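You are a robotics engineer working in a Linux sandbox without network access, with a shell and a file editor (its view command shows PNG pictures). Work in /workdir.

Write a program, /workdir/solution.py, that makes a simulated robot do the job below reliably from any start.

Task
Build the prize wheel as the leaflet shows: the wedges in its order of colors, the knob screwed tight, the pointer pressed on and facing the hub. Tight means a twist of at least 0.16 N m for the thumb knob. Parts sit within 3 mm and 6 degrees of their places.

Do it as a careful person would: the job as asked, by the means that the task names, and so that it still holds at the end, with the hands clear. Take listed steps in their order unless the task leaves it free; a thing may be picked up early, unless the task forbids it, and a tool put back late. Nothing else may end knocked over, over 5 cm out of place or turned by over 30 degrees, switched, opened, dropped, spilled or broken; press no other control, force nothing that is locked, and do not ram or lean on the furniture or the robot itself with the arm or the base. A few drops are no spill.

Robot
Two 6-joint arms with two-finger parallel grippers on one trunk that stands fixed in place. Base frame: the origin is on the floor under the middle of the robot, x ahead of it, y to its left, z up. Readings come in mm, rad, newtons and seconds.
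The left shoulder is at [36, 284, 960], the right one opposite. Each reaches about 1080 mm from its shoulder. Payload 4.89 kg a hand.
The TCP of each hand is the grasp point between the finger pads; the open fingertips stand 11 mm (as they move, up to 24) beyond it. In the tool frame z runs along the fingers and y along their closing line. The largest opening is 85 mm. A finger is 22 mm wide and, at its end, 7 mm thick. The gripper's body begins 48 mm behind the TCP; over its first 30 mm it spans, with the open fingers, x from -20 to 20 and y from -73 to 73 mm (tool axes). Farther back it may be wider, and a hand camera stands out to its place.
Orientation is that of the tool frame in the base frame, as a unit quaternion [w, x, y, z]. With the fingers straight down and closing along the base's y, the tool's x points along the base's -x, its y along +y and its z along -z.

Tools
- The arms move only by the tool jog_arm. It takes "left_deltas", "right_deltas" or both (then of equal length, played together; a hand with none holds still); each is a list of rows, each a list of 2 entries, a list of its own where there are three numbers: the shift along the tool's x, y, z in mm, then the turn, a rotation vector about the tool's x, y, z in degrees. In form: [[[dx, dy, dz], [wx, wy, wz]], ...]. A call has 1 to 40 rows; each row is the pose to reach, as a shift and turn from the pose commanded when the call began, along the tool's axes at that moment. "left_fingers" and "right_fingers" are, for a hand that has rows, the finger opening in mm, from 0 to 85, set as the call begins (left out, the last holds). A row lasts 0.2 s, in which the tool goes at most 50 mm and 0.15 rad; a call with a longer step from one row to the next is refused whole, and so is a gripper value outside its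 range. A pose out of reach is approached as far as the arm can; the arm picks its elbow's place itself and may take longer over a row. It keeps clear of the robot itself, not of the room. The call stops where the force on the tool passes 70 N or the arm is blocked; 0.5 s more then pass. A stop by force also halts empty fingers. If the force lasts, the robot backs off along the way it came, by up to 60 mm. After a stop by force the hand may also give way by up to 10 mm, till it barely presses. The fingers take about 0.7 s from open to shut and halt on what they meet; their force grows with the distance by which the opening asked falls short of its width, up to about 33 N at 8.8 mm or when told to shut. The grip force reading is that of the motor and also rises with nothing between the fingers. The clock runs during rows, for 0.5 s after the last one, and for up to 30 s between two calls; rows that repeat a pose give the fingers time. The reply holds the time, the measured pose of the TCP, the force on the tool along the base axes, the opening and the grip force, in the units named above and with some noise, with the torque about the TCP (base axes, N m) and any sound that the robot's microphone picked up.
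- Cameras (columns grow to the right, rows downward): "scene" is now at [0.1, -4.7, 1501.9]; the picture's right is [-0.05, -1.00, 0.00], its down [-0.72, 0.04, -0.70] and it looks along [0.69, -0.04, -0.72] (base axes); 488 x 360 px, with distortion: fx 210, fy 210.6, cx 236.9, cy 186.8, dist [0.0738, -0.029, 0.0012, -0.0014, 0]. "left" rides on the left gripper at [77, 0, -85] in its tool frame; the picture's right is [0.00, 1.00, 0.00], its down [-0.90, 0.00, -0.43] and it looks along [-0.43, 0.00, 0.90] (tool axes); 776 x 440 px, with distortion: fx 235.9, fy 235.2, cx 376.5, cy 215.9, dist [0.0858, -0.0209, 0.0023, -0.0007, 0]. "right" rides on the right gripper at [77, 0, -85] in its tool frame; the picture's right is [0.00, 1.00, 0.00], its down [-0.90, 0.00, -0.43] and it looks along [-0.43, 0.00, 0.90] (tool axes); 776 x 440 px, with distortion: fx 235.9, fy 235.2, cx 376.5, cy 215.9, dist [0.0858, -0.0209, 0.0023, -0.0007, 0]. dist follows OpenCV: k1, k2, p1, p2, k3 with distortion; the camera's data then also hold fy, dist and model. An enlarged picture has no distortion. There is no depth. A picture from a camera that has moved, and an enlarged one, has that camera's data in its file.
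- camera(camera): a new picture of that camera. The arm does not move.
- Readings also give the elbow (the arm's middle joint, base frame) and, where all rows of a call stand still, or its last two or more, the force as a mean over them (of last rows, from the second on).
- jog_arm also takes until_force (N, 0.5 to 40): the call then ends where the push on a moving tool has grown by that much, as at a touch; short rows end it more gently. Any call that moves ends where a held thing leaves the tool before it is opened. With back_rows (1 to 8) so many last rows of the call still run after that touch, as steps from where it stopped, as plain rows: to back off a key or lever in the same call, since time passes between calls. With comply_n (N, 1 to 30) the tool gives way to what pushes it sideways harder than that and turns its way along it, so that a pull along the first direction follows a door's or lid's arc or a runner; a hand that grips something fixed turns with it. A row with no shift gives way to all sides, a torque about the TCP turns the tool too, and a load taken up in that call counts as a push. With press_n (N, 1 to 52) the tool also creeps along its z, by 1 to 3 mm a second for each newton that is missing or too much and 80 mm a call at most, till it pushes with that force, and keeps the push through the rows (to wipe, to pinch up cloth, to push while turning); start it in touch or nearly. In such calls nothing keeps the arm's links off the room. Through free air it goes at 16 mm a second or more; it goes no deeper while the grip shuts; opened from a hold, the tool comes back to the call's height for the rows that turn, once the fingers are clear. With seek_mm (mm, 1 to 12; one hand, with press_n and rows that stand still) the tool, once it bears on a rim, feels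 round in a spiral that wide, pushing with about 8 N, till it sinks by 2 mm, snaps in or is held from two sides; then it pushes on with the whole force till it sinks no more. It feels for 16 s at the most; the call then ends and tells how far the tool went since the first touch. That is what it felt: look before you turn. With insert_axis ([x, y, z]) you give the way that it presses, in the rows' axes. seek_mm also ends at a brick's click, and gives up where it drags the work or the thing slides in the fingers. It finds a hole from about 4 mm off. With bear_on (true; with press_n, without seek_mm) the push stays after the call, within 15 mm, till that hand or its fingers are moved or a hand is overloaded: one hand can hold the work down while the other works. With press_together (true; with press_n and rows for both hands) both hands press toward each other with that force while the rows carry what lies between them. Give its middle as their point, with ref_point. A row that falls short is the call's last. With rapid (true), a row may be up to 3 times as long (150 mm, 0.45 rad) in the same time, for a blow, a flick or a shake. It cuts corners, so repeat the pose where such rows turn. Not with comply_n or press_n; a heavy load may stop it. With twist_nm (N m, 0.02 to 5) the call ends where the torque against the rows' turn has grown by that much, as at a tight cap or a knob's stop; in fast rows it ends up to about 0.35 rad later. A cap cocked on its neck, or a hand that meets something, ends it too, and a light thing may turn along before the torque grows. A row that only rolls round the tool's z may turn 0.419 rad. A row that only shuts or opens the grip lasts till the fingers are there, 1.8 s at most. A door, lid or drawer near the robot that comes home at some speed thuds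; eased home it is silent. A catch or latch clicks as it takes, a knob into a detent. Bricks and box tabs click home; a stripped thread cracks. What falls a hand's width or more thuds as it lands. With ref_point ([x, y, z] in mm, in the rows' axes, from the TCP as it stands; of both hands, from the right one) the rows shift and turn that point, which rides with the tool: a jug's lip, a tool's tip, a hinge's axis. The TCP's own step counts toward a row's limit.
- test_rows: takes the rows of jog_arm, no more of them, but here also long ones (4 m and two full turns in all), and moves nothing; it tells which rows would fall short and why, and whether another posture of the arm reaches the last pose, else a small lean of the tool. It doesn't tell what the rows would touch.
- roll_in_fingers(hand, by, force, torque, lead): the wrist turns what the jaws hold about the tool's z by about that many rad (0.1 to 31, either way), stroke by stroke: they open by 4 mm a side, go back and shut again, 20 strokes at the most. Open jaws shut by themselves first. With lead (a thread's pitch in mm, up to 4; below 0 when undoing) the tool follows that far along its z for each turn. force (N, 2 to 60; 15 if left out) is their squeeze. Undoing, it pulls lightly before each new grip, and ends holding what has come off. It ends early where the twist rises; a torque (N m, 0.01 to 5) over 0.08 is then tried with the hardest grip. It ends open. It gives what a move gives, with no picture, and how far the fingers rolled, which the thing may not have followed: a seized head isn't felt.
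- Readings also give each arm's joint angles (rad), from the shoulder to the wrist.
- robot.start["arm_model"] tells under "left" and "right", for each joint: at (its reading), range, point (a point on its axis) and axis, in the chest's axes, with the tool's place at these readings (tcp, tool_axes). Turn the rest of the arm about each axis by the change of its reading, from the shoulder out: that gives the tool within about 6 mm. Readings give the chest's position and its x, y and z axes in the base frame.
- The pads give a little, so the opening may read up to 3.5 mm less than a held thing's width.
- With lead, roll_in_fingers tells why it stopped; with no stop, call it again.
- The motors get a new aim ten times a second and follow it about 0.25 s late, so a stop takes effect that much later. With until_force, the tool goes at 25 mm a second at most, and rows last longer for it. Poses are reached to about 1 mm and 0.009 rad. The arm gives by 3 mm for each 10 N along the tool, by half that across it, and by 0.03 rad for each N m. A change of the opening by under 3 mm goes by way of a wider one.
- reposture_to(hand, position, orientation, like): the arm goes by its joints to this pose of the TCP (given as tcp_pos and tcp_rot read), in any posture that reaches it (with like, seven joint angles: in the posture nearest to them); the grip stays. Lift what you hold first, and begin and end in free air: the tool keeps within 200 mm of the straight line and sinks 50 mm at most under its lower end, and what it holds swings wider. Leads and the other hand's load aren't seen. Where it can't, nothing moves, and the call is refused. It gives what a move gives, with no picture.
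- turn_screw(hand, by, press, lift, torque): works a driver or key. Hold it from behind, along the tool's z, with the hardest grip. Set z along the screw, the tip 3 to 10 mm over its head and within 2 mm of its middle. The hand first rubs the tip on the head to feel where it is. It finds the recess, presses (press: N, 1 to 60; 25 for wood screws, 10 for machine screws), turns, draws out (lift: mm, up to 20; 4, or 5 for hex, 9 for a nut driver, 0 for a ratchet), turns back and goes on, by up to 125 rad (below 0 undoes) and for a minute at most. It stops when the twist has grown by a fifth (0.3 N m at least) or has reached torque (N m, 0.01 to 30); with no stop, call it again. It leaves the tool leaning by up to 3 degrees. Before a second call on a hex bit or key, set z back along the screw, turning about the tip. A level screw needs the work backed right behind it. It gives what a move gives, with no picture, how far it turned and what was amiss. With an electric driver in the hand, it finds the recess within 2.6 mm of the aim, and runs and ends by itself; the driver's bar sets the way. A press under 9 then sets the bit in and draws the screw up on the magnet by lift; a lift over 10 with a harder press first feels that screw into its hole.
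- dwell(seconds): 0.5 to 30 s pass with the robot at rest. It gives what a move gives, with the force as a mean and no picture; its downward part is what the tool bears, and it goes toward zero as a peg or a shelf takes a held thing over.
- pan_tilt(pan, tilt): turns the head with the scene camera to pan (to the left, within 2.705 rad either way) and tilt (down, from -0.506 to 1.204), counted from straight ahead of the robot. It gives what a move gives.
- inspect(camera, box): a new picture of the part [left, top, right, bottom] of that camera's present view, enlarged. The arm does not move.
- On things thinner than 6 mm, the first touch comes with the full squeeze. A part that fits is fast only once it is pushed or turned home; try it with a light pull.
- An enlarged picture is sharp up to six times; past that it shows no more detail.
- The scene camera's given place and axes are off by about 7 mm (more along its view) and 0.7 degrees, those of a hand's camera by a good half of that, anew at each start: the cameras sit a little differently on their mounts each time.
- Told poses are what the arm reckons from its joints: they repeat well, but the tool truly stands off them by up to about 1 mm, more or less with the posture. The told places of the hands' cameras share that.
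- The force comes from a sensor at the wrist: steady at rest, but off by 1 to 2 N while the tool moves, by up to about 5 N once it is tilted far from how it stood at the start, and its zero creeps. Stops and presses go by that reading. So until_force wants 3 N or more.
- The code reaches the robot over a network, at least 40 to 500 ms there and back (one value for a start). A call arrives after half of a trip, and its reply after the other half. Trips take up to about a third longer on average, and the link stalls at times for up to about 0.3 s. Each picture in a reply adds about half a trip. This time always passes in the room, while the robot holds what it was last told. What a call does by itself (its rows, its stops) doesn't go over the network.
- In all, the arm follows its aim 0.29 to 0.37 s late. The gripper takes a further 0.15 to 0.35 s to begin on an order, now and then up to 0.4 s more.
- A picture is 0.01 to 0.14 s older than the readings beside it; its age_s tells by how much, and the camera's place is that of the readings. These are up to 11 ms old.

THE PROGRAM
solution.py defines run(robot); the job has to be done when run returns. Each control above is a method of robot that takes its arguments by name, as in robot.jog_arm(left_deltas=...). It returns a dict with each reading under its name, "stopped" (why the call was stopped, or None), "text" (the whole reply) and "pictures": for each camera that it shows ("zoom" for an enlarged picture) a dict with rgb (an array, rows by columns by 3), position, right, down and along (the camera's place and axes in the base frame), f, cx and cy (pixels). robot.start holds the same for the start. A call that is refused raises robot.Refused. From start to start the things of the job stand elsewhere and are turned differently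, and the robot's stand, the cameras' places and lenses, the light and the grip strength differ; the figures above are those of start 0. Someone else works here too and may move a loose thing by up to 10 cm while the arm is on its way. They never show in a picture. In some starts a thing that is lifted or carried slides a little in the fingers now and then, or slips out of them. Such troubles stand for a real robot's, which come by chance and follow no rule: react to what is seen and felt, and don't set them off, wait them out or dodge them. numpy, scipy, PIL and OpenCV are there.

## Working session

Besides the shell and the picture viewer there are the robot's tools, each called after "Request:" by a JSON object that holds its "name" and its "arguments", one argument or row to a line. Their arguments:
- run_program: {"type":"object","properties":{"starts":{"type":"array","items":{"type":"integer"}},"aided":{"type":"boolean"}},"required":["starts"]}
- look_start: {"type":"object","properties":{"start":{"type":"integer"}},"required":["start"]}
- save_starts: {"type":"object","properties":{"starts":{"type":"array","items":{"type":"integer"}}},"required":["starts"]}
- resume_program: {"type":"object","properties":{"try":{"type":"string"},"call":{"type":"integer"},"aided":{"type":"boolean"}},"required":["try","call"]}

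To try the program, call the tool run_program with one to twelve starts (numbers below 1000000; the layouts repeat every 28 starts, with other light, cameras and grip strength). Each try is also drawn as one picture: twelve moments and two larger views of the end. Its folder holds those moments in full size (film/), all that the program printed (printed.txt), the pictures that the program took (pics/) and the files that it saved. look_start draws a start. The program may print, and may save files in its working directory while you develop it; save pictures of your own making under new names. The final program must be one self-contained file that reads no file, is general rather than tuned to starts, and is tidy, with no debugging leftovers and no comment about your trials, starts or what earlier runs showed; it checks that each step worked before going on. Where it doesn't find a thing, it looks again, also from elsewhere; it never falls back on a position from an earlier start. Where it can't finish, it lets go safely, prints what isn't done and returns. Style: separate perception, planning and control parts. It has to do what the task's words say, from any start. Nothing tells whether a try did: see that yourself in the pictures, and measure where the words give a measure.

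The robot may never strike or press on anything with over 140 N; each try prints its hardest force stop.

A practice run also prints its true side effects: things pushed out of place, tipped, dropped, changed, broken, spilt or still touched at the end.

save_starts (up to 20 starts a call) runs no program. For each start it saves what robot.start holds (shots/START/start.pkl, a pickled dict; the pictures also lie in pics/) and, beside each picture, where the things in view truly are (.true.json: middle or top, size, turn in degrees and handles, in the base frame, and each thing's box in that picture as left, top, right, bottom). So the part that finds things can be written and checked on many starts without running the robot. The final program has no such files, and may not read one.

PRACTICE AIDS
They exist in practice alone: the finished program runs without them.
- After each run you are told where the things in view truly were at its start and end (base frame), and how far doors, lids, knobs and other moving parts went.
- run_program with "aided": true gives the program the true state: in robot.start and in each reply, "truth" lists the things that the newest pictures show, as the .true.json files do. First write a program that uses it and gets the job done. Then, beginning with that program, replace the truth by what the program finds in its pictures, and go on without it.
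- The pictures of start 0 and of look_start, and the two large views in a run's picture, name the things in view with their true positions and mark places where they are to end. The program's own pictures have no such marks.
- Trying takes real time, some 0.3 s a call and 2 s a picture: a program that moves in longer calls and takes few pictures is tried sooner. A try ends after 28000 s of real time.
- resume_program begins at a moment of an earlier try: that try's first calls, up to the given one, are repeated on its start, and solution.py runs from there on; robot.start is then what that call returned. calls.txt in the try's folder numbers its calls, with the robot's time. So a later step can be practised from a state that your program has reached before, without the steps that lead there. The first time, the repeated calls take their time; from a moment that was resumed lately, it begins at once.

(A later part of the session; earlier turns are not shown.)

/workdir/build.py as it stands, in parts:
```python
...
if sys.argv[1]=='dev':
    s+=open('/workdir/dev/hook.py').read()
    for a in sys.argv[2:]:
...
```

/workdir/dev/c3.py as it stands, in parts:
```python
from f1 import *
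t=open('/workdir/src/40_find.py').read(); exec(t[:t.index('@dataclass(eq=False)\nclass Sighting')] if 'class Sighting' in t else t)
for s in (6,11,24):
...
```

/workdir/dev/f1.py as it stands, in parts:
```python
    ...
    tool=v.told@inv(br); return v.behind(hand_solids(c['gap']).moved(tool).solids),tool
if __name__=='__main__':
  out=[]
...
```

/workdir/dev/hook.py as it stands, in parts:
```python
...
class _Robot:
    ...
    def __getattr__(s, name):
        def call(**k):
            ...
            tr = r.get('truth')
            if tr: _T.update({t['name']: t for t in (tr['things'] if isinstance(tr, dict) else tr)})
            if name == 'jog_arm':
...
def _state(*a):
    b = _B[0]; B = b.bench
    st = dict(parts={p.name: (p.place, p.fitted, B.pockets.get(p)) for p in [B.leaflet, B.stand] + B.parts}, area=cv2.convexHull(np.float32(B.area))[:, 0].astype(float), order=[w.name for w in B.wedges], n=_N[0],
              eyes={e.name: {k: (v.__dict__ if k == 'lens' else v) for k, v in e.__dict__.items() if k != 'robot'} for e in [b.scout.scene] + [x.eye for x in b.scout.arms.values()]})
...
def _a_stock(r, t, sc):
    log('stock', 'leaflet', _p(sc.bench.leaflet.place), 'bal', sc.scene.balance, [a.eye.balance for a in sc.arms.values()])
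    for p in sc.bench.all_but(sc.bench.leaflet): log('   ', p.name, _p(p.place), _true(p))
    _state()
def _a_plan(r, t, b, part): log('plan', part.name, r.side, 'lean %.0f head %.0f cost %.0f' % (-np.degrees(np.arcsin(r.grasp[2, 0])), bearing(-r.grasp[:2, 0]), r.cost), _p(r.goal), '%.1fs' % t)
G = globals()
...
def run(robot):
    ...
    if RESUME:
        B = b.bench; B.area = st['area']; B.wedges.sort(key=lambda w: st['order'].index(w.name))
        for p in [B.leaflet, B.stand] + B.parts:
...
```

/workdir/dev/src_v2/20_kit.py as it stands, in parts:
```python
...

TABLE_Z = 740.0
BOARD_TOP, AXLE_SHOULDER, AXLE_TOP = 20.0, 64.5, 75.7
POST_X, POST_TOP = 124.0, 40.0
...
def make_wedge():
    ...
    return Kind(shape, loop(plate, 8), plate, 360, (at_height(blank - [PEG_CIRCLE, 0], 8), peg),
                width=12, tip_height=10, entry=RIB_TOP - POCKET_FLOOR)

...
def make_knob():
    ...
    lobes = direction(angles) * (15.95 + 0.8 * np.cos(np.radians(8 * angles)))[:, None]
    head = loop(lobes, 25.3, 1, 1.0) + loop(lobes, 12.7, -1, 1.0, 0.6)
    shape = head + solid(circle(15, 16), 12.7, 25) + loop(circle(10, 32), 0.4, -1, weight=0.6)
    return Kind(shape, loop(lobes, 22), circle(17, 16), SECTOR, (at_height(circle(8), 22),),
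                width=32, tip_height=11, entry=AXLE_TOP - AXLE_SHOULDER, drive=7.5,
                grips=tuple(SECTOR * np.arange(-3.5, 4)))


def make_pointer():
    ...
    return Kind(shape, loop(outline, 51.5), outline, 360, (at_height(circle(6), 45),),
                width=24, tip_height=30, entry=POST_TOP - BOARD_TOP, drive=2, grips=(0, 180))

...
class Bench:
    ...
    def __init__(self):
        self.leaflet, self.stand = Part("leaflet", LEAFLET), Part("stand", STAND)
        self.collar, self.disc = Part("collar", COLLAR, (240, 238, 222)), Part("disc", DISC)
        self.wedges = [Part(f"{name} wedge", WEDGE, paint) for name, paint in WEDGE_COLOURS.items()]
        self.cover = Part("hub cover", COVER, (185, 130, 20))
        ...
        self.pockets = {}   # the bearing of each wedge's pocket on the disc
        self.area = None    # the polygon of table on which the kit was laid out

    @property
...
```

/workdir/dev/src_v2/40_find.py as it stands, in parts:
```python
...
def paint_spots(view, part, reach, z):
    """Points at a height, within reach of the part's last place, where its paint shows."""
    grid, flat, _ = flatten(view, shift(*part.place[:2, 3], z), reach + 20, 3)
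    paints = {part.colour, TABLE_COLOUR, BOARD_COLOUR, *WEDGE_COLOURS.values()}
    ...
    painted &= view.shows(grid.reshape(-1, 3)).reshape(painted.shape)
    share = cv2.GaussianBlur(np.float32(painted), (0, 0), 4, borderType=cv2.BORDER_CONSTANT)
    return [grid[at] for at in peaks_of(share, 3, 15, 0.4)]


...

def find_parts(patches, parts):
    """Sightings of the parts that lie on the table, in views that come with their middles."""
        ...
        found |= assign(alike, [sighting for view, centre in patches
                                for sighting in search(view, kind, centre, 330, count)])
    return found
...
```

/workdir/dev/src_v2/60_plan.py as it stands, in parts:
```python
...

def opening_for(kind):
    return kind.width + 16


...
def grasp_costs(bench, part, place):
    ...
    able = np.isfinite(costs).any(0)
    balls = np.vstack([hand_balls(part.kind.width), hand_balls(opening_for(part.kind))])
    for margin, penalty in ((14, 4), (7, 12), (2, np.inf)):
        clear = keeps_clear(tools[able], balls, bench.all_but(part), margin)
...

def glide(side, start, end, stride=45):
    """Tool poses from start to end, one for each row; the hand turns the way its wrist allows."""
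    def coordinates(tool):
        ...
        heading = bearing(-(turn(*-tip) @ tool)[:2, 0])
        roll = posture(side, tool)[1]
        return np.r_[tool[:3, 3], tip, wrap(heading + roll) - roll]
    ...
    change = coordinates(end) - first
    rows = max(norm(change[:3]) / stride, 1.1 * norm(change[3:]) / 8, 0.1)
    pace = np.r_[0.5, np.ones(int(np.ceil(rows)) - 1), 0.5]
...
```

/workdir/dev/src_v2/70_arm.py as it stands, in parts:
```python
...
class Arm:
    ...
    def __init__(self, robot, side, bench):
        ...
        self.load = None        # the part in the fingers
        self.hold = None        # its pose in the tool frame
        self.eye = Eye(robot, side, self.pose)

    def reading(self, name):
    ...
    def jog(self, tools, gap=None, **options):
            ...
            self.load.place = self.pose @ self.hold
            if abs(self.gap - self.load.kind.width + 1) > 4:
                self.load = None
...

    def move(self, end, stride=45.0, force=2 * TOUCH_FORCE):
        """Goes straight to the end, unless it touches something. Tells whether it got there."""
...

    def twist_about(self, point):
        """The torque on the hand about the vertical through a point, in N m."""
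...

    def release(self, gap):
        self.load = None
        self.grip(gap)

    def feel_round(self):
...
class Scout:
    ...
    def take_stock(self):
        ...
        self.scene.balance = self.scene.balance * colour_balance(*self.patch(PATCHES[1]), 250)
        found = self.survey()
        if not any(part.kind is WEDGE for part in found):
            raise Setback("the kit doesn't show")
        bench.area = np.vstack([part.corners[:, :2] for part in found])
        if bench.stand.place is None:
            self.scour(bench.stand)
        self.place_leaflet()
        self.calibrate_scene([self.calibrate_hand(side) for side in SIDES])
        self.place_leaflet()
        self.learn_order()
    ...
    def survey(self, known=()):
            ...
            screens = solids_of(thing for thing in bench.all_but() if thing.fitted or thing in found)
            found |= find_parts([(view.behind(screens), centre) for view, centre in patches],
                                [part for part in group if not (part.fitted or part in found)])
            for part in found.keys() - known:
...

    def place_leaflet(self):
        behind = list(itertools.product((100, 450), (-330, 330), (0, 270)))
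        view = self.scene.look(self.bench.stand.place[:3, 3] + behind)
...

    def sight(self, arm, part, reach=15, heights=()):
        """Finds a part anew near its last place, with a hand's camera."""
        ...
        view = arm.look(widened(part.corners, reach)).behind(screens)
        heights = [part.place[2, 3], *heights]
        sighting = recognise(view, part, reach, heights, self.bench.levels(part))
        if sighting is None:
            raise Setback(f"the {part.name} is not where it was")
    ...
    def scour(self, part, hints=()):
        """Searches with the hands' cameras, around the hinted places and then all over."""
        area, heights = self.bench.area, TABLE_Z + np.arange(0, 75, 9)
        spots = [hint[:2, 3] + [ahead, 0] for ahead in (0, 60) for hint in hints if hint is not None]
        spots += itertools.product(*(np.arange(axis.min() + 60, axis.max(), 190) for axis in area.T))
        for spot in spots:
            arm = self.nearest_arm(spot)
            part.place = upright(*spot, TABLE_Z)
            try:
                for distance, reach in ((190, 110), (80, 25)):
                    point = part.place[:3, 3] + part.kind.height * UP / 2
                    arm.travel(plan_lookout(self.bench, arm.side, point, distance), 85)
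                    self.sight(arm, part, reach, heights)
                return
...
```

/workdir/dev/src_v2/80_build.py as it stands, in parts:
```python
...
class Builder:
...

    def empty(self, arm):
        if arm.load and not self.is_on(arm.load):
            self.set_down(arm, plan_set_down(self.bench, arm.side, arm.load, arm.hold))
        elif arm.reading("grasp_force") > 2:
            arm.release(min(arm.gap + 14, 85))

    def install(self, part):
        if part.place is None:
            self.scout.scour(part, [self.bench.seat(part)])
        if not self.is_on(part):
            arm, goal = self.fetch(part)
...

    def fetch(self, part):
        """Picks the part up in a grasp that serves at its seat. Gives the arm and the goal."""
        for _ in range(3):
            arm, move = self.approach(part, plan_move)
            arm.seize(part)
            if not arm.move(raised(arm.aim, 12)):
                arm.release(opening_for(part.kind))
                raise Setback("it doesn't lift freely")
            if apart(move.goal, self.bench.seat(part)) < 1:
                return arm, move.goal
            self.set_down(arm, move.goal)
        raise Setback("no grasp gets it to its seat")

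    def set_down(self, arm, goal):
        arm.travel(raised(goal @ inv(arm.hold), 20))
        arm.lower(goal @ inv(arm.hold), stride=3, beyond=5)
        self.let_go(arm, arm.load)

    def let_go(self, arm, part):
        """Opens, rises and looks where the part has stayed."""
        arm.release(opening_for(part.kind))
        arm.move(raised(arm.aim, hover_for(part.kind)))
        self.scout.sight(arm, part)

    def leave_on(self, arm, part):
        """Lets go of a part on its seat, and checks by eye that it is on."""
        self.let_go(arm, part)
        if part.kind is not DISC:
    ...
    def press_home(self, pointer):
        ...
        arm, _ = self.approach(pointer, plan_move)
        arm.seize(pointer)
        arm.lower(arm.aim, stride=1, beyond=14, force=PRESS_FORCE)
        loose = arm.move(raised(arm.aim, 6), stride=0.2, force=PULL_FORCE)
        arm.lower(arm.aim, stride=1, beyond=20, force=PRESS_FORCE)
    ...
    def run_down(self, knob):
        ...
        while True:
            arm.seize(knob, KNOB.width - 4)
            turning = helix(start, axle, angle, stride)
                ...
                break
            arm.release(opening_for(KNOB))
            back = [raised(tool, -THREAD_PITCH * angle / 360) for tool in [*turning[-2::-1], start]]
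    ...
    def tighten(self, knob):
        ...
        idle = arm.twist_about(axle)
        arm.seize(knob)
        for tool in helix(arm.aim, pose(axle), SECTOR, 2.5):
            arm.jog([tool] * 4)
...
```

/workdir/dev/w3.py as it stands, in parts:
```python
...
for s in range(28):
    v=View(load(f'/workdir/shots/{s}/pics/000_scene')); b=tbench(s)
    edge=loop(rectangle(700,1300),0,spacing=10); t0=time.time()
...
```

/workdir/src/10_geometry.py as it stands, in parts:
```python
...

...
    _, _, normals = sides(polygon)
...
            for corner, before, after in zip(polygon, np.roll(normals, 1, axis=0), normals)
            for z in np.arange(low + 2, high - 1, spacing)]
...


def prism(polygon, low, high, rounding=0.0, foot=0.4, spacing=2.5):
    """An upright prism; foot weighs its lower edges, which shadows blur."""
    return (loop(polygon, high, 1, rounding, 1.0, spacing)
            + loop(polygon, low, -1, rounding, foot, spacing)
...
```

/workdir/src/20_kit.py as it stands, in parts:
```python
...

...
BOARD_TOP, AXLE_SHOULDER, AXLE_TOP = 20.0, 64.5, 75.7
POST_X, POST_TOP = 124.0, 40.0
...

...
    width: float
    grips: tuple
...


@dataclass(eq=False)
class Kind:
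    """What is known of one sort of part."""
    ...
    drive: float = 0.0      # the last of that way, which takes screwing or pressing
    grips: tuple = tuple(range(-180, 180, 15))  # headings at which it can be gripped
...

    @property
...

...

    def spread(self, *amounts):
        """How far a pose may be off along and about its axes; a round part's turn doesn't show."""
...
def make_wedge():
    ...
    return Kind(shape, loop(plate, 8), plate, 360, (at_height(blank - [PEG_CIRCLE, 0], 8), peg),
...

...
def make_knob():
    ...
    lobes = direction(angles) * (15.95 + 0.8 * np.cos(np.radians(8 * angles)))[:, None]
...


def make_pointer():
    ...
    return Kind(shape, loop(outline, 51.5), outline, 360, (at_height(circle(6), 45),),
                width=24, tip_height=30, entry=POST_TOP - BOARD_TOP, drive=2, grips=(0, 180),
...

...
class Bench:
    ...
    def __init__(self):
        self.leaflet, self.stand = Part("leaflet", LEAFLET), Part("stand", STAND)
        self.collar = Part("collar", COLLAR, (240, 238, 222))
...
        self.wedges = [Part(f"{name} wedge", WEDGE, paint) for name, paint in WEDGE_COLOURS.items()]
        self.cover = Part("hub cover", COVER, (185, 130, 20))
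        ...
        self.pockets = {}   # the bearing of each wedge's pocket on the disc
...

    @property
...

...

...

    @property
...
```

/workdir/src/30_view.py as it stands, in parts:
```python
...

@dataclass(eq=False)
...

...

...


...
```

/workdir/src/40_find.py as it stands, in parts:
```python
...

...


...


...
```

```bash
cd /workdir && cp -r src dev/src_v2 && cat > /tmp/e1.py <<'E'
import sys; sys.path.insert(0,'/workdir/dev')
from edit import *
swap('src/10_geometry.py','def prism(',None,'''def uprights(polygon, low, high, rounding=0.0, weight=1.0, spacing=2.5):
    """The edges at a polygon's corners, which show only as an outline."""
    _, _, normals = sides(polygon)
    rows = [[*corner, z, *UP, *before, 0, *after, 0, max(rounding, 1e-3), weight]
            for corner, before, after in zip(polygon, np.roll(normals, 1, axis=0), normals)
            for z in np.arange(low + 2, high - 1, spacing)]
    return Shape(np.array(rows).reshape(-1, 14))


def prism(polygon, low, high, rounding=0.0, foot=0.4, spacing=2.5):
    """An upright prism; foot weighs its lower edges, which shadows blur."""
    return (loop(polygon, high, 1, rounding, 1.0, spacing)
            + loop(polygon, low, -1, rounding, foot, spacing)
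            + uprights(polygon, low, high, rounding, foot, spacing) + solid(polygon, low, high))


''')
edit('src/20_kit.py',
('TABLE_Z = 740.0\n','TABLE_Z, TABLE_SIZE = 740.0, np.array([700.0, 1300.0])\n'),
('''@dataclass(eq=False)
class Kind:''','''@dataclass(frozen=True)
class Rescue:
    """How a part is handled when it has toppled."""
    point: tuple        # between the pads
    width: float
    grips: tuple
    stances: tuple      # the tilts at which it can be let go, the best first


@dataclass(eq=False)
class Kind:'''),
('''# headings at which it can be gripped
''','''# headings at which it can be gripped
    rescue: Rescue = None   # none for parts that are too flat to topple
'''),
('''    def spread(self, *amounts):''','''    def foot(self, place):
        """Its lowest point at a place."""
        return min(apply(place, self.shape.points), key=lambda point: point[2])

    def spread(self, *amounts):'''),
('''                width=12, tip_height=10, entry=RIB_TOP - POCKET_FLOOR)''',
'''                width=12, tip_height=10, entry=RIB_TOP - POCKET_FLOOR,
                rescue=Rescue((-24.5, 0, 2), 71.7, (-90, 90), (0, 20, 40, 50, 60, 170)))'''),
('''    head = loop(lobes, 25.3, 1, 1.0) + loop(lobes, 12.7, -1, 1.0, 0.6)
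    shape = head + solid(circle(15, 16), 12.7, 25) + loop(circle(10, 32), 0.4, -1, weight=0.6)
    return Kind(shape, loop(lobes, 22), circle(17, 16), SECTOR, (at_height(circle(8), 22),),
                width=32, tip_height=11, entry=AXLE_TOP - AXLE_SHOULDER, drive=7.5,
                grips=tuple(SECTOR * np.arange(-3.5, 4)))
''','''    head = (loop(lobes, 25.3, 1, 1.0) + loop(lobes, 12.7, -1, 1.0, 0.6)
            + uprights(circle(16.75, 8), 12.7, 25.3, weight=0.6) + solid(circle(15, 16), 12.7, 25))
    neck = (loop(circle(10, 32), 0.4, -1, weight=0.6) + uprights(circle(10, 16), 0, 12.7, weight=0.6)
            + solid(circle(9.8, 16), 0.4, 12.7))
    grips = tuple(SECTOR * np.arange(-3.5, 4))
    return Kind(head + neck, loop(lobes, 22), circle(17, 16), SECTOR, (at_height(circle(8), 22),),
                width=32, tip_height=11, entry=AXLE_TOP - AXLE_SHOULDER, drive=7.5, grips=grips,
                rescue=Rescue((0, 0, 19), 32, grips, (0, 90)))
'''),
('''drive=2, grips=(0, 180))''','''drive=2, grips=(0, 180),
                rescue=Rescue((0, 0, 16), 24, (0, 90, 180, 270), (0, 90)))'''),
('''Part("collar", COLLAR, (240, 238, 222)), Part("disc", DISC)
''','''Part("collar", COLLAR, (240, 238, 222))
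        self.disc = Part("disc", DISC, (170, 178, 178))
'''),
('self.collar, self.disc = Part','self.collar = Part'),
('''        self.area = None    # the polygon of table on which the kit was laid out
''','''        self.table = None   # the middle of the table, which stands square to the robot

    @property
    def left_edge(self):
        """The y of the table's left edge, along which a wall runs."""
        return self.table[1] + TABLE_SIZE[1] / 2

    def inset(self, points):
        """How far points lie inside the table's edges."""
        return (TABLE_SIZE / 2 - np.abs(points[..., :2] - self.table)).min(-1)

    def grid(self, spacing, inset):
        """Points all over the table."""
        axes = (np.arange(inset - half, half - inset + 1, spacing) for half in TABLE_SIZE / 2)
        return self.table + list(itertools.product(*axes))
'''))

swap('src/40_find.py','def tumbled_hits(','def right_way_round','''def tumbled_hits(view, kind, point):
    """Tilted poses about a point at which a kind's outline shows, each with its clarity."""
    distance, middle = norm(view.eye - point), kind.shape.points.mean(0)
    plane = pose(point, Rotation.align_vectors(view.eye - point, UP)[0].as_matrix())
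    radius = norm(kind.shape.points - middle, axis=1).max()
    radius *= distance / np.sqrt(max(distance ** 2 - radius ** 2, distance ** 2 / 4))
    field = EdgeField(view, plane, max(25, radius / 2), radius, radius / 28)
    steepest = 181 if kind.rescue else 50
    hits = []
    for tilt in np.arange(0, min(steepest + tilt_of(plane), 181), 15):
        for axis in circle(tilt, 1 + int(22 * np.sin(np.radians(tilt)) * kind.period / 360)):
            stance = turn(*axis) @ shift(*-middle)
            points, tangents, _ = kind.shape.moved(stance).seen_from(distance * UP)
            points = points * distance / (distance - points[:, 2:])
            if norm(points[:, :2], axis=1).max() <= radius:
                hits += [(place @ stance, clarity)
                         for place, clarity in field.hits(points, tangents, 360, 1)]
    return [hit for hit in hits if tilt_of(hit[0]) < steepest]


''')
edit('src/40_find.py',
('''    share = cv2.GaussianBlur(np.float32(painted), (0, 0), 4, borderType=cv2.BORDER_CONSTANT)
    return [grid[at] for at in peaks_of(share, 3, 15, 0.4)]
''','''    size = np.sqrt(cv2.contourArea(np.float32(part.kind.footprint))) / 3
    share = cv2.GaussianBlur(np.float32(painted), (0, 0), size / 3, borderType=cv2.BORDER_CONSTANT)
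    return [grid[at] for at in peaks_of(share, 2, int(1.5 * size), 0.4)]
'''),
('shift(*part.place[:2, 3], z), reach + 20, 3)','shift(*part.place[:2, 3], z), reach + part.kind.radius, 3)'),
('def find_parts(patches, parts):','def find_parts(bench, patches, parts):'),
('''for sighting in search(view, kind, centre, 330, count)])''','''for sighting in search(view, kind, centre, 330, count)
                                if bench.inset(sighting.place[:2, 3]) > 10])'''),
('''def find_leaflet(''','''def find_table(view, near):
    """The middle of the table, near a point; or None."""
    rim = loop(rectangle(*TABLE_SIZE), 0, spacing=10)
    field = EdgeField(view, shift(*near, TABLE_Z), 300, TABLE_SIZE.max() / 2, 5)
    hits = field.hits(rim.points, rim.edges[:, 3:6], 0, 1)
    return hits[0][0][:2, 3] if hits else None


def find_leaflet('''))
swap('src/40_find.py','def recognise(view','def recognise_group','''def recognise(view, part, reach, levels, lost=False):
    """The best sighting of a part near its last place, or None. A lost part may lie any way."""
    kind = part.kind

    def misgiving(sighting):
        sunk = TABLE_Z - kind.foot(sighting.place)[2]
        return doubt(sighting, part) + max(sunk - 6, 0) / 30 + 0.05 * (tilt_of(sighting.place) > 10)

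    def likeliest(hits, count):
        hits.sort(key=lambda hit: colour_doubt(view, part, hit[0]) - hit[1])
        return [place for place, _ in hits[:count]]

    def level_guesses():
        heights = [part.place[2, 3], *TABLE_Z + np.arange(0, 75 * lost, 9)]
        hits = [hit for z in heights for hit in level_hits(view, kind, part.place[:2, 3], reach, 6, z)]
        return likeliest(hits, 2 + len(heights))

    def tumbled_guesses():
        spots = [spot for z in (15, 55) for spot in paint_spots(view, part, reach, TABLE_Z + z)]
        hits = [hit for spot in spots for hit in tumbled_hits(view, kind, spot)]
        return [fit(view, kind.shape, place, kind.spread(6, 6, 6, 8, 8, 6)).place
                for place in likeliest(hits, 12)]

    best = measure(view, kind, part.place, levels)
    for guesses in (level_guesses, tumbled_guesses)[:1 + lost]:
        if misgiving(best) > (-0.65 if lost else -0.55):
            best = min([best] + [measure(view, kind, guess, levels) for guess in guesses()], key=misgiving)
    if best.support < 0.55 or misgiving(best) > -0.3:
        return None
    if tilt_of(best.place) > 10 and kind.foot(best.place)[2] < TABLE_Z + 6:
        best.place = best.slid(kind.foot(best.place), TABLE_Z)
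    return replace(best, place=kind.twin(best.place, part.place))


''')
swap('src/30_view.py','    def standing_at(','def fit(view','''    def slid(self, point, z):
        """The place, slid along the line of sight till one of its points is at that height."""
        ray = point - self.view.eye
        return shift(*ray * (z - point[2]) / ray[2]) @ self.place

    def standing_at(self, z, kind):
        """The upright pose at that height which looks most like the place."""
        middle = kind.plan.points.mean(0)
        point = apply(self.slid(apply(self.place, middle), z + middle[2]), middle)
        return upright(*point, yaw_of(self.place)) @ shift(*-middle)


''')

P='src/60_plan.py'
swap(P,'def posture(','def hand_balls','''def posture(side, tools):
    """For tool poses: the forearm's end, the stretch that is to spare and the last joint's angle."""
    along = tools[..., :3, 2]
    wrist = tools[..., :3, 3] - HAND_LENGTH * along - base_of(side)
    swing = np.arcsin(WRIST_OFFSET / np.maximum(norm(wrist[..., :2], axis=-1), WRIST_OFFSET))
    pan = np.arctan2(wrist[..., 1], wrist[..., 0]) + SIDES[side] * swing
    across = np.stack([-np.sin(pan), np.cos(pan), np.zeros_like(pan)], axis=-1)
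    link = unit(np.cross(along, across))
    forearm = wrist - WRIST_LINK * link + SIDES[side] * WRIST_OFFSET * across
    ahead = -tools[..., :3, 0]
    roll = np.arctan2((np.cross(link, ahead) * along).sum(-1), (link * ahead).sum(-1))
    return base_of(side) + forearm, ARM_SPAN - norm(forearm, axis=-1), np.degrees(roll)


def within_reach(bench, side, tools, margin=0.0):
    """For tool poses: whether the arm gets there and keeps off the wall."""
    forearm, spare, roll = posture(side, tools)
    leftmost = np.maximum(forearm[..., 1] + 10, tools[..., 1, 3] + 40)
    return np.minimum.reduce([spare, ROLL_LIMIT - np.abs(roll), bench.left_edge - leftmost]) > margin


''')
edit(P,('''def opening_for(kind):
    return kind.width + 16
''','''def opening_for(width):
    return min(width + 16, 85)
'''),
('''    points = np.vstack([kind.corners * [scale, scale, 1] for scale in (1, 0.6, 0.2)])
''','''    points = np.vstack([kind.corners * [scale, scale, 1] for scale in (1, 0.6, 0.2)])
'''))
swap(P,'def grasp_costs(','def glide(','''def rescue_grasps(rescue):
    """Shallow grasps from all round in the part's frame, each with a cost for being off centre."""
    for heading, lean, aside in itertools.product(rescue.grips, range(-180, 180, 5), (-6, 0, 6)):
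        offset = shift(x=aside, z=5 - fingertip(rescue.width))
        yield tool_pose(rescue.point, heading, lean) @ offset, 4 * abs(aside)


def grasp_costs(bench, part, tools, width):
    """For each arm: how awkward it is to grip the part with the tool in each of these poses."""
    lifted = tools.copy()
    lifted[..., 2, 3] = CEILING
    able = {side: within_reach(bench, side, tools, 5) & within_reach(bench, side, lifted, 5)
            & (tools[..., 2, 2] < -0.15) for side in SIDES}
    lean = np.degrees(np.arccos(-tools[..., 2, 2].clip(-1, 1)))
    grazing_view = np.degrees(np.arcsin(-tools[..., 2, 0].clip(-1, 1))) - 20
    common, either = lean / 2 + 2 * grazing_view.clip(0), able["left"] | able["right"]
    balls = np.vstack([hand_balls(width), hand_balls(opening_for(width))])
    for margin, penalty in ((14, 4), (7, 12), (2, np.inf)):
        clear = keeps_clear(tools[either], balls, bench.all_but(part), margin)
        common[either] += np.where(clear, 0, penalty)
    costs = {}
    for side in SIDES:
        _, spare, roll = posture(side, lifted)
        cost = common + np.abs(roll) / 60 + (25 - spare).clip(0) / 5
        costs[side] = np.where(able[side], cost, np.inf)
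    return costs


def costs_at(bench, part, place):
    """The costs of the usual grasps of the part at a place, by arm, lean and heading."""
    costs = grasp_costs(bench, part, place @ grasps_of(part.kind), part.kind.width)
    return np.array(list(costs.values()))


@dataclass
class Move:
    """One arm carries a part to a goal in one grasp."""
    side: str
    grasp: np.ndarray
    width: float
    goal: np.ndarray = None
    cost: float = 0.0


def cheapest(moves, complaint):
    best = min(moves, key=lambda move: move.cost, default=None)
    if best is None or not np.isfinite(best.cost):
        raise Setback(complaint)
    return best


def best_move(kind, pick_costs, goal, goal_costs):
    """The cheapest grasp that serves at both ends; the goal may turn by the part's symmetry."""
    grips = np.array(kind.grips)
    twist = grips - grips[:, None]
    alike = np.abs(wrap(twist, kind.period or 1)) < 0.1
    total = np.where(alike, pick_costs[..., None] + goal_costs[..., None, :], np.inf)
    arm, lean, pick, put = np.unravel_index(total.argmin(), total.shape)
    return Move(list(SIDES)[arm], grasps_of(kind)[lean, pick], kind.width,
                goal @ turn(z=twist[pick, put]), total.min())


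def stopovers(bench, part, count):
    """Poses on the table, within easy reach, where the part has room whichever way it is turned."""
    room = max(part.kind.radius + 12, opening_for(part.kind.width) / 2 + 25)
    spots = bench.grid(15, part.kind.radius / 2 + 70)
    for thing in bench.all_but(part):
        outline = cv2.convexHull(np.float32(thing.corners[:, :2]))
        spots = spots[[cv2.pointPolygonTest(outline, spot, True) < -room for spot in spots]]
    handy, stops = [bench.table[0] - TABLE_SIZE[0] / 2, part.place[1, 3] / 3], []
    while len(spots) and len(stops) < count:
        stops.append(spots[norm(spots - handy, axis=1).argmin()])
        spots = spots[norm(spots - stops[-1], axis=1) > 70]
    return np.array([upright(*spot, TABLE_Z, yaw) for spot in stops for yaw in range(0, 360, 30)])


def plan_move(bench, part):
    """The move to the part's seat or, where no grasp does well for that, to a stopover."""
    kind, seat = part.kind, bench.seat(part)
    pick_costs, seat_costs = (costs_at(bench, part, place) for place in (part.place, seat))
    if kind is WEDGE:      # a hand that faces the hub hides the wheel from its camera
        seat_costs += (np.abs(WEDGE.grips) / 50) ** 4
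    moves = []
    if tilt_of(part.place) < 50:
        moves.append(best_move(kind, pick_costs, seat, seat_costs))
        for stop in stopovers(bench, part, 6) if moves[0].cost > STOPOVER_COST else ():
            stop_costs = costs_at(bench, part, stop)
            moves.append(best_move(kind, pick_costs, stop, stop_costs))
            moves[-1].cost += STOPOVER_COST + best_move(kind, stop_costs, seat, seat_costs).cost
    if kind.rescue and not any(np.isfinite(move.cost) for move in moves):
        moves = rescue_moves(bench, part)
    return cheapest(moves, "no grasp gets it to its seat")


def rescue_moves(bench, part):
    """Moves that bring a toppled part nearer to standing."""
    width, stops = part.kind.rescue.width, stopovers(bench, part, 6)
    grasps, extras = map(np.array, zip(*rescue_grasps(part.kind.rescue)))
    tools = part.place @ grasps
    extras = np.where(keeps_clear(tools, hand_balls(width + 6), [part], 0), extras, np.inf)
    return [plan_landing(bench, part, Move(side, grasp, width, cost=cost), stops)
            for side, costs in grasp_costs(bench, part, tools, width).items()
            for grasp, cost in zip(grasps, costs + extras) if np.isfinite(cost)]


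def plan_landing(bench, part, move, stops):
    """The move with a goal on one of the stops, as upright as its grasp allows.

    A part that has to lie is turned with its top to the robot, for the next grasp.
    """
    for tilt in part.kind.rescue.stances if part.kind.rescue else (0,):
        stances = [turn(*angle * move.grasp[:3, 1]) for angle in {tilt, -tilt}]
        goals = np.vstack([stops @ raised(stance, -part.kind.foot(stance)[2]) for stance in stances])
        costs = grasp_costs(bench, part, goals @ move.grasp, move.width)[move.side]
        if np.isfinite(costs).any():
            break
    costs += 10 * tilt + 100 * goals[:, 0, 2] + norm(goals - part.place, axis=(1, 2)) / 20
    return replace(move, goal=goals[costs.argmin()], cost=move.cost + costs.min())


def plan_stroke(bench, knob):
    """The grasp from which an arm can turn the knob farthest clockwise."""
    strokes = []
    for side, by_lean in zip(SIDES, costs_at(bench, knob, knob.place)):
        for grasps, costs in zip(grasps_of(KNOB), by_lean):
            clockwise = np.argsort(posture(side, knob.place @ grasps)[2])
            for able, run in itertools.groupby(clockwise, np.isfinite(costs).take):
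                first, *rest = run
                if able and rest:
                    angle = SECTOR * len(rest)
                    strokes.append(Move(side, grasps[first], KNOB.width, knob.place @ turn(z=-angle),
                                        costs[rest].max() - angle / 5))
    return cheapest(strokes, "no arm can turn it")


def plan_lookout(bench, side, point, distance, swivel=0, lean=0):
    """A pose that points the hand at a point from a distance, leaning by as much more as it must."""
    point = np.minimum(point, [np.inf, bench.left_edge - 160, np.inf])
    heading, balls = bearing(point - base_of(side)), hand_balls(85)
    for back, more in itertools.product((0, 40, 80, 160), range(0, 55 - lean, 5)):
        tool = tool_pose(point, heading, lean + more) @ shift(z=-distance - back) @ turn(z=swivel)
        tools = np.array([raised(tool, height) for height in (-15, 0, 40)])
        if (within_reach(bench, side, tools, 5) & keeps_clear(tools, balls, bench.all_but(), 30)).all():
            return tool
    raise Setback("no hand can look there")


''')
edit(P,('roll = posture(side, tool)[1]','roll = posture(side, tool)[2]'),
('LEANS = np.arange(-50, 46, 5)\n','''LEANS = np.arange(-50, 46, 5)
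STOPOVER_COST = 50
STRIDE, CARRY_STRIDE, CLIMB = 40.0, 20.0, 28.0      # mm in one row
'''),
('def glide(side, start, end, stride=45):','def glide(side, start, end, stride=STRIDE):'),
('1.1 * norm(change[3:]) / 8, 0.1)','norm(change[3:]) / np.clip(stride / 4, 5, 7), 0.1)'))
swap(P,'def plan_route(',None,'''def lifted_clear(tools, balls, things, margin):
    """The tool poses, each raised as far as it takes for the steps between them to be clear."""
    tools, rows = tools.copy(), np.arange(len(tools))
    heights = tools[:, 2, 3]
    while True:
        heights[:] = (heights - CLIMB * np.abs(rows - rows[:, None])).max(1)
        steps = np.vstack([tools[:-1], (tools[:-1] + tools[1:]) / 2, tools[1:]])
        clear = keeps_clear(raised(steps, -min(margin, 12)), balls, things, margin)
        blocked = np.flatnonzero(~clear.reshape(3, -1).all(0))
        if not len(blocked):
            return tools
        floors = np.minimum(heights[blocked], heights[blocked + 1]) + 4
        for ends in (blocked, blocked + 1):
            heights[ends] = np.maximum(heights[ends], floors)


def plan_route(bench, side, start, end, balls, load=None):
    """Tool poses that lead over the things on the table to the end. A load goes slowly and low."""
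    stride = CARRY_STRIDE if load else STRIDE
    for margin, retreat in itertools.product((25, 10, 2), (0, 60, 150, 300)):
        tools = [start] + glide(side, start, end, stride)
        if retreat:
            middle = tools[len(tools) // 2]
            middle = shift(*retreat * unit((base_of(side) - middle[:3, 3])[:2])) @ middle
            tools = [start] + glide(side, start, middle, stride) + glide(side, middle, end, stride)
        tools = np.array(tools)
        if load:
            tools[:, 2, 3] = min(start[2, 3], end[2, 3])
        tools = lifted_clear(tools, balls, bench.all_but(load), margin)
        if within_reach(bench, side, tools[1:]).all():
            up, *crossing = tools
            rise = glide(side, start, up, stride) if up[2, 3] > start[2, 3] + 1 else []
            sink = glide(side, tools[-1], end, stride) if tools[-1, 2, 3] > end[2, 3] + 1 else []
            return rise + crossing + sink + [end]
    raise Setback("there is no clear way for the hand")


''')
E
python3 /tmp/e1.py && echo ok
```

```text
ok
```

```bash
cd /workdir && grep -c "def lifted_clear\|def plan_landing" src/60_plan.py && cat > /tmp/e2.py <<'E'
import sys; sys.path.insert(0,'/workdir/dev')
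from edit import *
A='src/70_arm.py'
edit(A,
('''        self.hold = None        # its pose in the tool frame
''','''        self.hold = None        # its pose in the tool frame
        self.width = None       # its width between the pads
'''),
('if abs(self.gap - self.load.kind.width + 1) > 4:','if abs(self.gap - self.width + 1) > 4:'))
swap(A,'    def move(self, end','    def twist_about','''    def probe(self, end, stride=STRIDE, force=2 * TOUCH_FORCE):
        """Goes straight to the end, unless it touches something. Tells whether it got there."""
        return self.follow(glide(self.side, self.aim, end, stride) + [end], until_force=force)

    def move(self, end):
        if not self.probe(end):
            raise Setback(f"the {self.side} hand met something")

    def lower(self, end, stride=5.0, beyond=0.0, force=TOUCH_FORCE):
        """Sinks to the end, or that much beyond, unless it touches. Gives the height that is left."""
        self.follow(glide(self.side, self.aim, raised(end, -beyond), stride), until_force=force)
        return self.pose[2, 3] - end[2, 3]

    def travel(self, end, gap=None):
        """Goes to the end by a clear route."""
        balls = np.vstack([hand_balls(self.gap), hand_balls(gap or self.gap)])
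        if self.load:
            balls = np.vstack([balls, load_balls(self.load.kind, self.hold)])
        route = plan_route(self.bench, self.side, self.aim, end, balls, self.load)
        if self.follow(route, gap) and norm(step_of(inv(end) @ self.pose)) > 2:
            self.move(end)
        if norm(step_of(inv(end) @ self.pose)) > 5:
            raise Setback(f"the {self.side} arm fell short ({self.reply['stopped']})")

    def seize(self, part, width, gap=0):
        self.load, self.hold, self.width = part, inv(self.pose) @ part.place, width
        self.grip(gap)

''')
edit(A,
('''    def release(self, gap):
        self.load = None
        self.grip(gap)
''','''    def release(self):
        self.load = None
        self.grip(opening_for(max(self.width, self.gap)))
'''),
('''        found = self.survey()
        if not any(part.kind is WEDGE for part in found):
            raise Setback("the kit doesn't show")
        bench.area = np.vstack([part.corners[:, :2] for part in found])
''','''        self.place_table()
        if not any(part.kind is WEDGE for part in self.survey()):
            raise Setback("the kit doesn't show")
'''),
('''        self.place_leaflet()
        self.learn_order()
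''','''        self.place_table()
        self.place_leaflet()
        self.learn_order()
'''),
('''            found |= find_parts([(view.behind(screens), centre) for view, centre in patches],
''','''            found |= find_parts(bench, [(view.behind(screens), centre) for view, centre in patches],
'''),
('''    def place_leaflet(self):
''','''    def place_table(self):
        view = self.scene.look(at_height(rectangle(*TABLE_SIZE + 300) + PATCHES[1], TABLE_Z))
        self.bench.table = find_table(view, PATCHES[1])
        if self.bench.table is None:
            raise Setback("the table doesn't show")

    def place_leaflet(self):
'''),
('def sight(self, arm, part, reach=15, heights=()):','def sight(self, arm, part, reach=15, lost=False):'),
('''        heights = [part.place[2, 3], *heights]
        sighting = recognise(view, part, reach, heights, self.bench.levels(part))
''','''        lost = lost or bool(tilt_of(part.place) > 10)
        sighting = recognise(view, part, reach, self.bench.levels(part), lost)
'''),
('''        area, heights = self.bench.area, TABLE_Z + np.arange(0, 75, 9)
''',''),
('''        spots += itertools.product(*(np.arange(axis.min() + 60, axis.max(), 190) for axis in area.T))
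        for spot in spots:
''','''        for spot in [*spots, *self.bench.grid(190, 80)]:
'''),
('''                for distance, reach in ((190, 110), (80, 25)):
                    point = part.place[:3, 3] + part.kind.height * UP / 2
''','''                for distance, reach in ((190, 110), (80, 35)):
                    point = part.corners.mean(0)
'''),
('self.sight(arm, part, reach, heights)','self.sight(arm, part, reach, lost=True)'))

B='src/80_build.py'
swap(B,'    def empty(self','    def install','''    def empty(self, arm):
        part = arm.load
        if part and not self.is_on(part):
            move = Move(arm.side, inv(arm.hold), arm.width)
            landing = plan_landing(self.bench, part, move, stopovers(self.bench, part, 20))
            self.set_down(arm, cheapest([landing], "there is no room to set it down").goal)
        elif part or arm.width and arm.gap < arm.width + 8:
            arm.release()

''')
edit(B,
('opening_for(part.kind))\n            self.scout.sight(arm, part)','opening_for(move.width))\n            self.scout.sight(arm, part)'))
swap(B,'    def fetch(self','    def leave_on','''    def fetch(self, part):
        """Picks the part up in a grasp that serves at its seat. Gives the arm and the goal."""
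        for _ in range(5):
            arm, move = self.approach(part, plan_move)
            arm.seize(part, move.width)
            if not arm.probe(raised(arm.aim, 12)):
                arm.release()
                raise Setback("it doesn't lift freely")
            if apart(move.goal, self.bench.seat(part)) < 1:
                return arm, move.goal
            self.set_down(arm, move.goal)
        raise Setback("no grasp gets it to its seat")

    def set_down(self, arm, goal):
        arm.travel(raised(goal @ inv(arm.hold), 15))
        arm.lower(goal @ inv(arm.hold), stride=3, beyond=8)
        self.let_go(arm, arm.load, back=40)

    def let_go(self, arm, part, back=0):
        """Opens, draws the fingers back, rises and looks where the part has stayed."""
        arm.release()
        if back:
            arm.move(arm.aim @ shift(z=-back))
        arm.move(raised(arm.aim, hover_for(part.kind) - back / 2))
        self.scout.sight(arm, part, 15 + back / 2)

''')
edit(B,
('''        arm.seize(pointer)
''','''        arm.seize(pointer, POINTER.width)
'''),
('loose = arm.move(raised(arm.aim, 6)','loose = arm.probe(raised(arm.aim, 6)'),
('arm.seize(knob, KNOB.width - 4)','arm.seize(knob, KNOB.width, gap=KNOB.width - 4)'),
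('arm.release(opening_for(KNOB))','arm.release()'),
('''        arm.seize(knob)
''','''        arm.seize(knob, KNOB.width)
'''))
edit('dev/hook.py',("area=cv2.convexHull(np.float32(B.area))[:, 0].astype(float)","table=B.table"),("B.area = st['area']","B.table = st['table']"),
("log('stock', 'leaflet'","log('stock', 'table', sc.bench.table, 'leaflet'"),
("            if tr: _T.update({t['name']: t for t in (tr['things'] if isinstance(tr, dict) else tr)})",
"""            for t in (tr['things'] if isinstance(tr, dict) else tr) if tr else ():
                o = _T.get(t['name']); _T[t['name']] = t
                if o and 'centre' in t and _B and norm(np.subtract(o['centre'], t['centre'])) > 12 and t['centre'][2] < 770 and not (_B[0].bench.loose and _B[0].bench.loose[0].name in t['name']): print('TRUTH moved', t['name'], o['centre'], t['centre'])"""),
("-np.degrees(np.arcsin(r.grasp[2, 0])), bearing(-r.grasp[:2, 0])","np.degrees(np.arctan2(-r.grasp[2, 0], -r.grasp[2, 2])), bearing(r.grasp[:2, 1]) - 90"))
E
python3 /tmp/e2.py && python3 build.py dev && grep -n "area\|opening_for\|\.release(" src/*.py; cat dev/k1.py
```

```text
2
1967 lines
src/60_plan.py:100:def opening_for(width):
src/60_plan.py:136:    balls = np.vstack([hand_balls(width), hand_balls(opening_for(width))])
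src/60_plan.py:184:    room = max(part.kind.radius + 12, opening_for(part.kind.width) / 2 + 25)
src/70_arm.py:122:        self.grip(opening_for(max(self.width, self.gap)))
src/80_build.py:82:            arm.release()
src/80_build.py:121:            arm.travel(raised(expected @ move.grasp, hover), opening_for(move.width))
src/80_build.py:136:                arm.release()
src/80_build.py:150:        arm.release()
src/80_build.py:230:            arm.release()
from cs import *
exec(src('10','20','30','40')); G=globals()
C=[c for s in (0,17,20,24,27,3,9) for c in cases('012_start%d'%s) if c['what']=='sight' and c['name']=='knob' and c['true'] and norm(c['true'][0][:3,3]-c['place'][:3,3])<15]
print(len(C))
for c in C: c['v']=view_of(G,c)
def knob(r=15.9,a=.8,top=25.6,low=12,neck=11.5,foot=.5):
    angles = np.arange(64) * 360 / 64
    lobes = direction(angles) * (r + a * np.cos(np.radians(8 * angles)))[:, None]
    s=(loop(lobes, top, 1, 1.0) + loop(lobes, low, -1, 1.0, 0.6)+ solid(circle(15, 16), 12, 25))
    return s+loop(circle(neck,32),foot,-1,weight=.6) if neck else s
def ev(show=False,**k):
    sh=knob(**k); E=[]
    for c in C:
        T=c['true'][0]; r=fit(c['v'],sh,T,KNOB.spread(3,3,5,2.5,2.5,3),1); e=step_of(inv(T)@r.place)
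        eye=c['v'].pose[:3,3]; ray=unit(apply(T,[0,0,20])-eye); d=(apply(r.place,[0,0,20])-apply(T,[0,0,20]))@ray
        E.append([d,norm(e[3:5]),r.support*100,np.degrees(np.arccos(-ray[2])),e[2]])
    E=np.array(E); hi=E[:,3]>40
    print(k,'depth %.2f+-%.2f'%(E[:,0].mean(),E[:,0].std()),'tilt %.2f'%E[:,1].mean(),'sup %.1f'%E[:,2].mean(),'| leaned',hi.sum(),E[hi].mean(0))
for r,top,low,f in ((15.85,25.4,12.4,.4),(15.9,25.2,12.4,.4),(15.95,25,12.4,.4),(15.95,25.2,12.7,.4),(16,25,12.7,.4),(16,25,13,.4),(15.9,25.4,12.7,.4)): ev(r=r,neck=10,top=top,low=low,foot=f)
```

```bash
cd /workdir && python3 - <<'E'
import sys; sys.path.insert(0,'/workdir/dev')
from edit import *
edit('src/80_build.py',('elif part or arm.width and arm.gap < arm.width + 8:','elif part or arm.reading("grasp_force") > 2:'))
edit('src/70_arm.py',('self.width = None       # its width','self.width = 0.0        # its width'))
E
cd dev && cat > p1.py <<'E'
from util import *
import time,pickle,os
exec(src('10','20','30','40','60'))
np.set_printoptions(precision=1,suppress=True,linewidth=160)
OFF={'stand':-20,'wedge':24.5,'pointer':17}
def tplace(t): return upright(*t['centre'][:2],740,t['yaw'])@shift(OFF.get(t['name'].split()[1],0))
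def tbench(s):
    T=truth(s); b=Bench()
    for p in [b.stand]+b.parts:
        p.place=tplace([t for n,t in T.items() if p.name in n][0])
    b.leaflet.place=pickle.load(open('/workdir/dev/leaf.pkl','rb'))[s]
    b.table=find_table(View(load(f'/workdir/shots/{s}/pics/000_scene')),[830,0])
    o='yellow blue white red orange black green purple'.split()
    b.wedges.sort(key=lambda w:o.index(w.name.split()[0])); b.pockets={w:135-45*k for k,w in enumerate(b.wedges)}
    return b
W=[0,0,0]
def play(b,p,at):
    txt=''
    for k in range(5):
        m=plan_move(b,p); seat=b.seat(p); final=apart(m.goal,seat)<1
        txt+=' %s%d'%(m.side[0].upper(),round(180-tilt_of(p.place@m.grasp)))
        if tilt_of(p.place)>10: txt+='>%d(t%d)'%(round(180-tilt_of(m.goal@m.grasp)),round(tilt_of(m.goal)))
        s1,s2=at[m.side],raised(p.place@m.grasp,12)
        r=plan_route(b,m.side,s1,raised(p.place@m.grasp,hover_for(p.kind)),hand_balls(opening_for(m.width)))
        balls=np.vstack([hand_balls(m.width),load_balls(p.kind,inv(m.grasp))])
        r2=plan_route(b,m.side,s2,raised(m.goal@m.grasp,max(p.kind.entry+18,38) if final else 15),balls,p)
        for q in ([s1]+r,[s2]+r2):
            for a,c in zip(q,q[1:]): e=step_of(inv(a)@c); W[0]=max(W[0],norm(e[3:])); W[1]=max(W[1],norm(e[:3]))
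        W[2]+=len(r)+len(r2); at.update({k:rest_pose(k) for k in SIDES}); at[m.side]=raised(r2[-1],30)
        if os.environ.get('V'): print(p.name,[int((t@inv(m.grasp))[2,3]-740) for t in r2])
        p.place=seat if final else m.goal
        if not final and tilt_of(p.place)<65: p.place=upright(*p.place[:2,3],740,yaw_of(p.place))
        if final: p.fitted=True; return txt
    return txt+' NOT DONE'
if __name__=='__main__':
  for s in map(int,sys.argv[1:]) if sys.argv[1:] else range(28):
    b=tbench(s); t0=time.time(); out=[]; at={k:rest_pose(k) for k in SIDES}; W[:]=0,0,0
    for p in b.parts:
        try: txt=play(b,p,at)
        except Setback as e: txt=' FAIL '+str(e); p.place=b.seat(p); p.fitted=True
        if txt!=(' R0' if p.kind is WEDGE else ' L0'): out.append(p.name[:3]+txt)
    print(s,'%.0fs'%(time.time()-t0),np.array(W),' | '.join(out))
E
V=1 python3 p1.py 0; (python3 p1.py $(seq 1 14) > /tmp/a.txt 2>&1 &  python3 p1.py $(seq 15 27) > /tmp/b.txt 2>&1; wait); cat /tmp/a.txt /tmp/b.txt | cut -c1-230
```

```text
collar [12, 36, 36, 36, 36, 36, 60, 88, 88, 88, 88, 88, 93]
disc [12, 36, 36, 36, 36, 36, 60, 88, 88, 88, 88, 88, 88, 88, 88, 88, 93]
yellow wedge [18, 24, 40, 40, 40, 40, 40, 40, 40, 40, 24, 24, 40, 40, 40, 56, 56, 56, 56, 56, 60, 88, 88, 88, 88, 88, 88, 88, 88, 88, 81, 74, 74]
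blue wedge [12, 24, 24, 40, 40, 40, 40, 40, 40, 40, 40, 56, 56, 56, 56, 56, 56, 72, 88, 88, 88, 81, 74, 74]
white wedge [12, 36, 36, 36, 36, 36, 36, 36, 48, 56, 56, 56, 56, 56, 56, 56, 56, 56, 72, 72, 88, 88, 88, 88, 88, 88, 88, 88, 88, 81, 74, 74]
red wedge [12, 12, 12, 24, 24, 40, 40, 40, 40, 40, 56, 56, 56, 56, 56, 72, 80, 88, 88, 81, 74, 74]
orange wedge [12, 12, 12, 12, 12, 12, 12, 12, 12, 12, 12, 12, 12, 12, 12, 24, 24, 40, 40, 40, 40, 40, 40, 56, 56, 56, 60, 76, 76, 76, 76, 76, 76, 76, 76, 88, 88, 88, 81, 74, 74]
black wedge [12, 12, 12, 12, 12, 12, 12, 12, 24, 24, 24, 24, 24, 24, 24, 24, 36, 36, 36, 36, 36, 36, 48, 56, 76, 76, 76, 76, 76, 76, 76, 76, 76, 76, 88, 88, 88, 88, 81, 74, 74]
green wedge [36, 36, 56, 60, 76, 76, 76, 76, 88, 88, 88, 88, 88, 88, 88, 88, 88, 81, 74, 74]
purple wedge [18, 30, 36, 56, 56, 56, 60, 76, 76, 76, 76, 88, 88, 88, 88, 88, 88, 88, 88, 88, 81, 74, 74]
hub cover [16, 20, 20, 12, 12, 12, 12, 12, 12, 12, 12, 12, 12, 12, 12, 16, 44, 72, 76, 76, 76, 76, 88, 88, 88, 88, 88, 93]
knob [12, 12, 12, 12, 12, 12, 12, 12, 12, 12, 12, 12, 12, 12, 12, 12, 20, 48, 76, 76, 76, 76, 80, 88, 88, 88, 88, 102]
pointer [12, 12, 12, 12, 36, 36, 52, 76, 76, 76, 76, 88, 104, 104, 104, 104, 88, 76, 76, 76, 76, 67, 58, 58]
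0 4s [  7.   39.6 559. ] col R0 | poi R0
1 5s [  6.9  39.8 577. ] col R0 | yel L0 | blu R5 | ora L0 | pur R15
2 6s [  7.   39.5 716. ] blu R20 | gre R20 | pur R15 | poi L20
3 8s [  6.9  39.8 592. ] col R0 | dis L15 | yel R20 | blu R15 R20 | whi R10 | pur R10 | hub R0 | kno L15 | poi R0
4 5s [  6.9  40.  582. ] yel R10 | blu R10 | gre R5 | pur R5
5 6s [  7.   39.9 541. ] col R0 | blu R5 | whi L0 | hub R0 | kno R0 | poi L10
6 17s [  6.9  39.5 769. ] blu R30 R0 | whi L0 | red R20 L15 | ora L10 | bla L15 | gre R10 L15 | pur L5
7 8s [  7.   39.6 571. ] col R0 | dis L5 | yel R20 | blu R30 | whi R10 | gre R5 | pur R10 | hub R0 | kno L5 | poi R20
8 13s [  7.   39.9 681. ] yel R0 L20 | blu R45 | whi L15 | red R5 | gre R10 | pur R20 | poi L20
9 15s [  7.5  39.6 739. ] col L5 | dis L5 | yel R45 | blu R50 | whi L20 | red R10 | ora R35 | bla R5 | gre R25 | pur L40 | hub L5 | kno L5 | poi L30
10 8s [  6.9  39.9 712. ] yel R25 | blu R30 L20 | whi R15 | ora R10 | gre R5 | pur R20 | poi L0 R10
11 18s [  7.2  39.8 789. ] col L5 | dis L10 | yel R35 | blu R5 R15 | whi L0 | red R10 | ora R20 | bla R45 | gre R15 L15 | pur R30 L25 | hub L10 | kno L5
12 4s [  6.9  39.8 568. ] col R0 | yel R5 | blu R5 | hub R0 | kno R0 | poi R10
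13 4s [  6.9  39.2 552. ] yel R5 | blu R5 | poi R10
14 10s [  7.   39.8 683. ] yel R10 L5 | blu L15 | whi L15 | red R5 | gre R10 L0 | pur L20 | poi L20
15 8s [  7.   40.3 597. ] yel L40 | blu R25 | whi L0 | gre R15 | pur L5
16 9s [  7.   39.8 631. ] col L10 | blu R20 | bla R5 | gre R0 L10 | pur R10
17 4s [  6.9  38.8 568. ] col R5 | dis L25 | yel R15 | bla R15 | gre R25 | pur R25 | hub R5 | kno L30
18 5s [  7.   39.3 594. ] yel R10 | blu R20 | whi L0 | red R25 | ora R15 | gre R20 | poi L20
19 5s [  6.9  39.5 524. ] yel L15 | blu R15 | whi L0 | bla L0 | pur R10
20 4s [  7.  38. 676.] col L20 | dis L20 | blu R5 | red R5 | ora R15 | bla R15 | gre R5 | hub R5 | kno L20 | poi L10
21 5s [  7.   39.8 629. ] col R0 | yel R10 | blu R10 | poi L15
22 5s [  6.9  39.  538. ] yel L5 | blu L20 | whi L0 | red L0 | ora R5 | bla R10 | gre R25 | pur L25
23 11s [  7.   39.8 712. ] yel L10 | blu R35 | whi L5 | red R5 | bla R5 | gre R25 L0 | pur L15
24 14s [  6.9  38.9 686. ] yel L30 L0 | blu R45 | whi L5 | red R5 | bla R5 | gre R20 L0 | pur L20
25 4s [  6.9  39.8 547. ] blu R5 | whi L5 | red R5 | gre L0 | pur R5 | poi L25
26 6s [  7.   39.9 608. ] yel R20 | blu R20 | whi R5 | red R35 | ora R10 | gre R25 | pur R15 | poi L15
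27 8s [  6.9  39.9 635. ] dis L5 | yel R10 | blu R40 | whi L0 | red R25 | ora R10 | gre R20 | poi L0 L20
```

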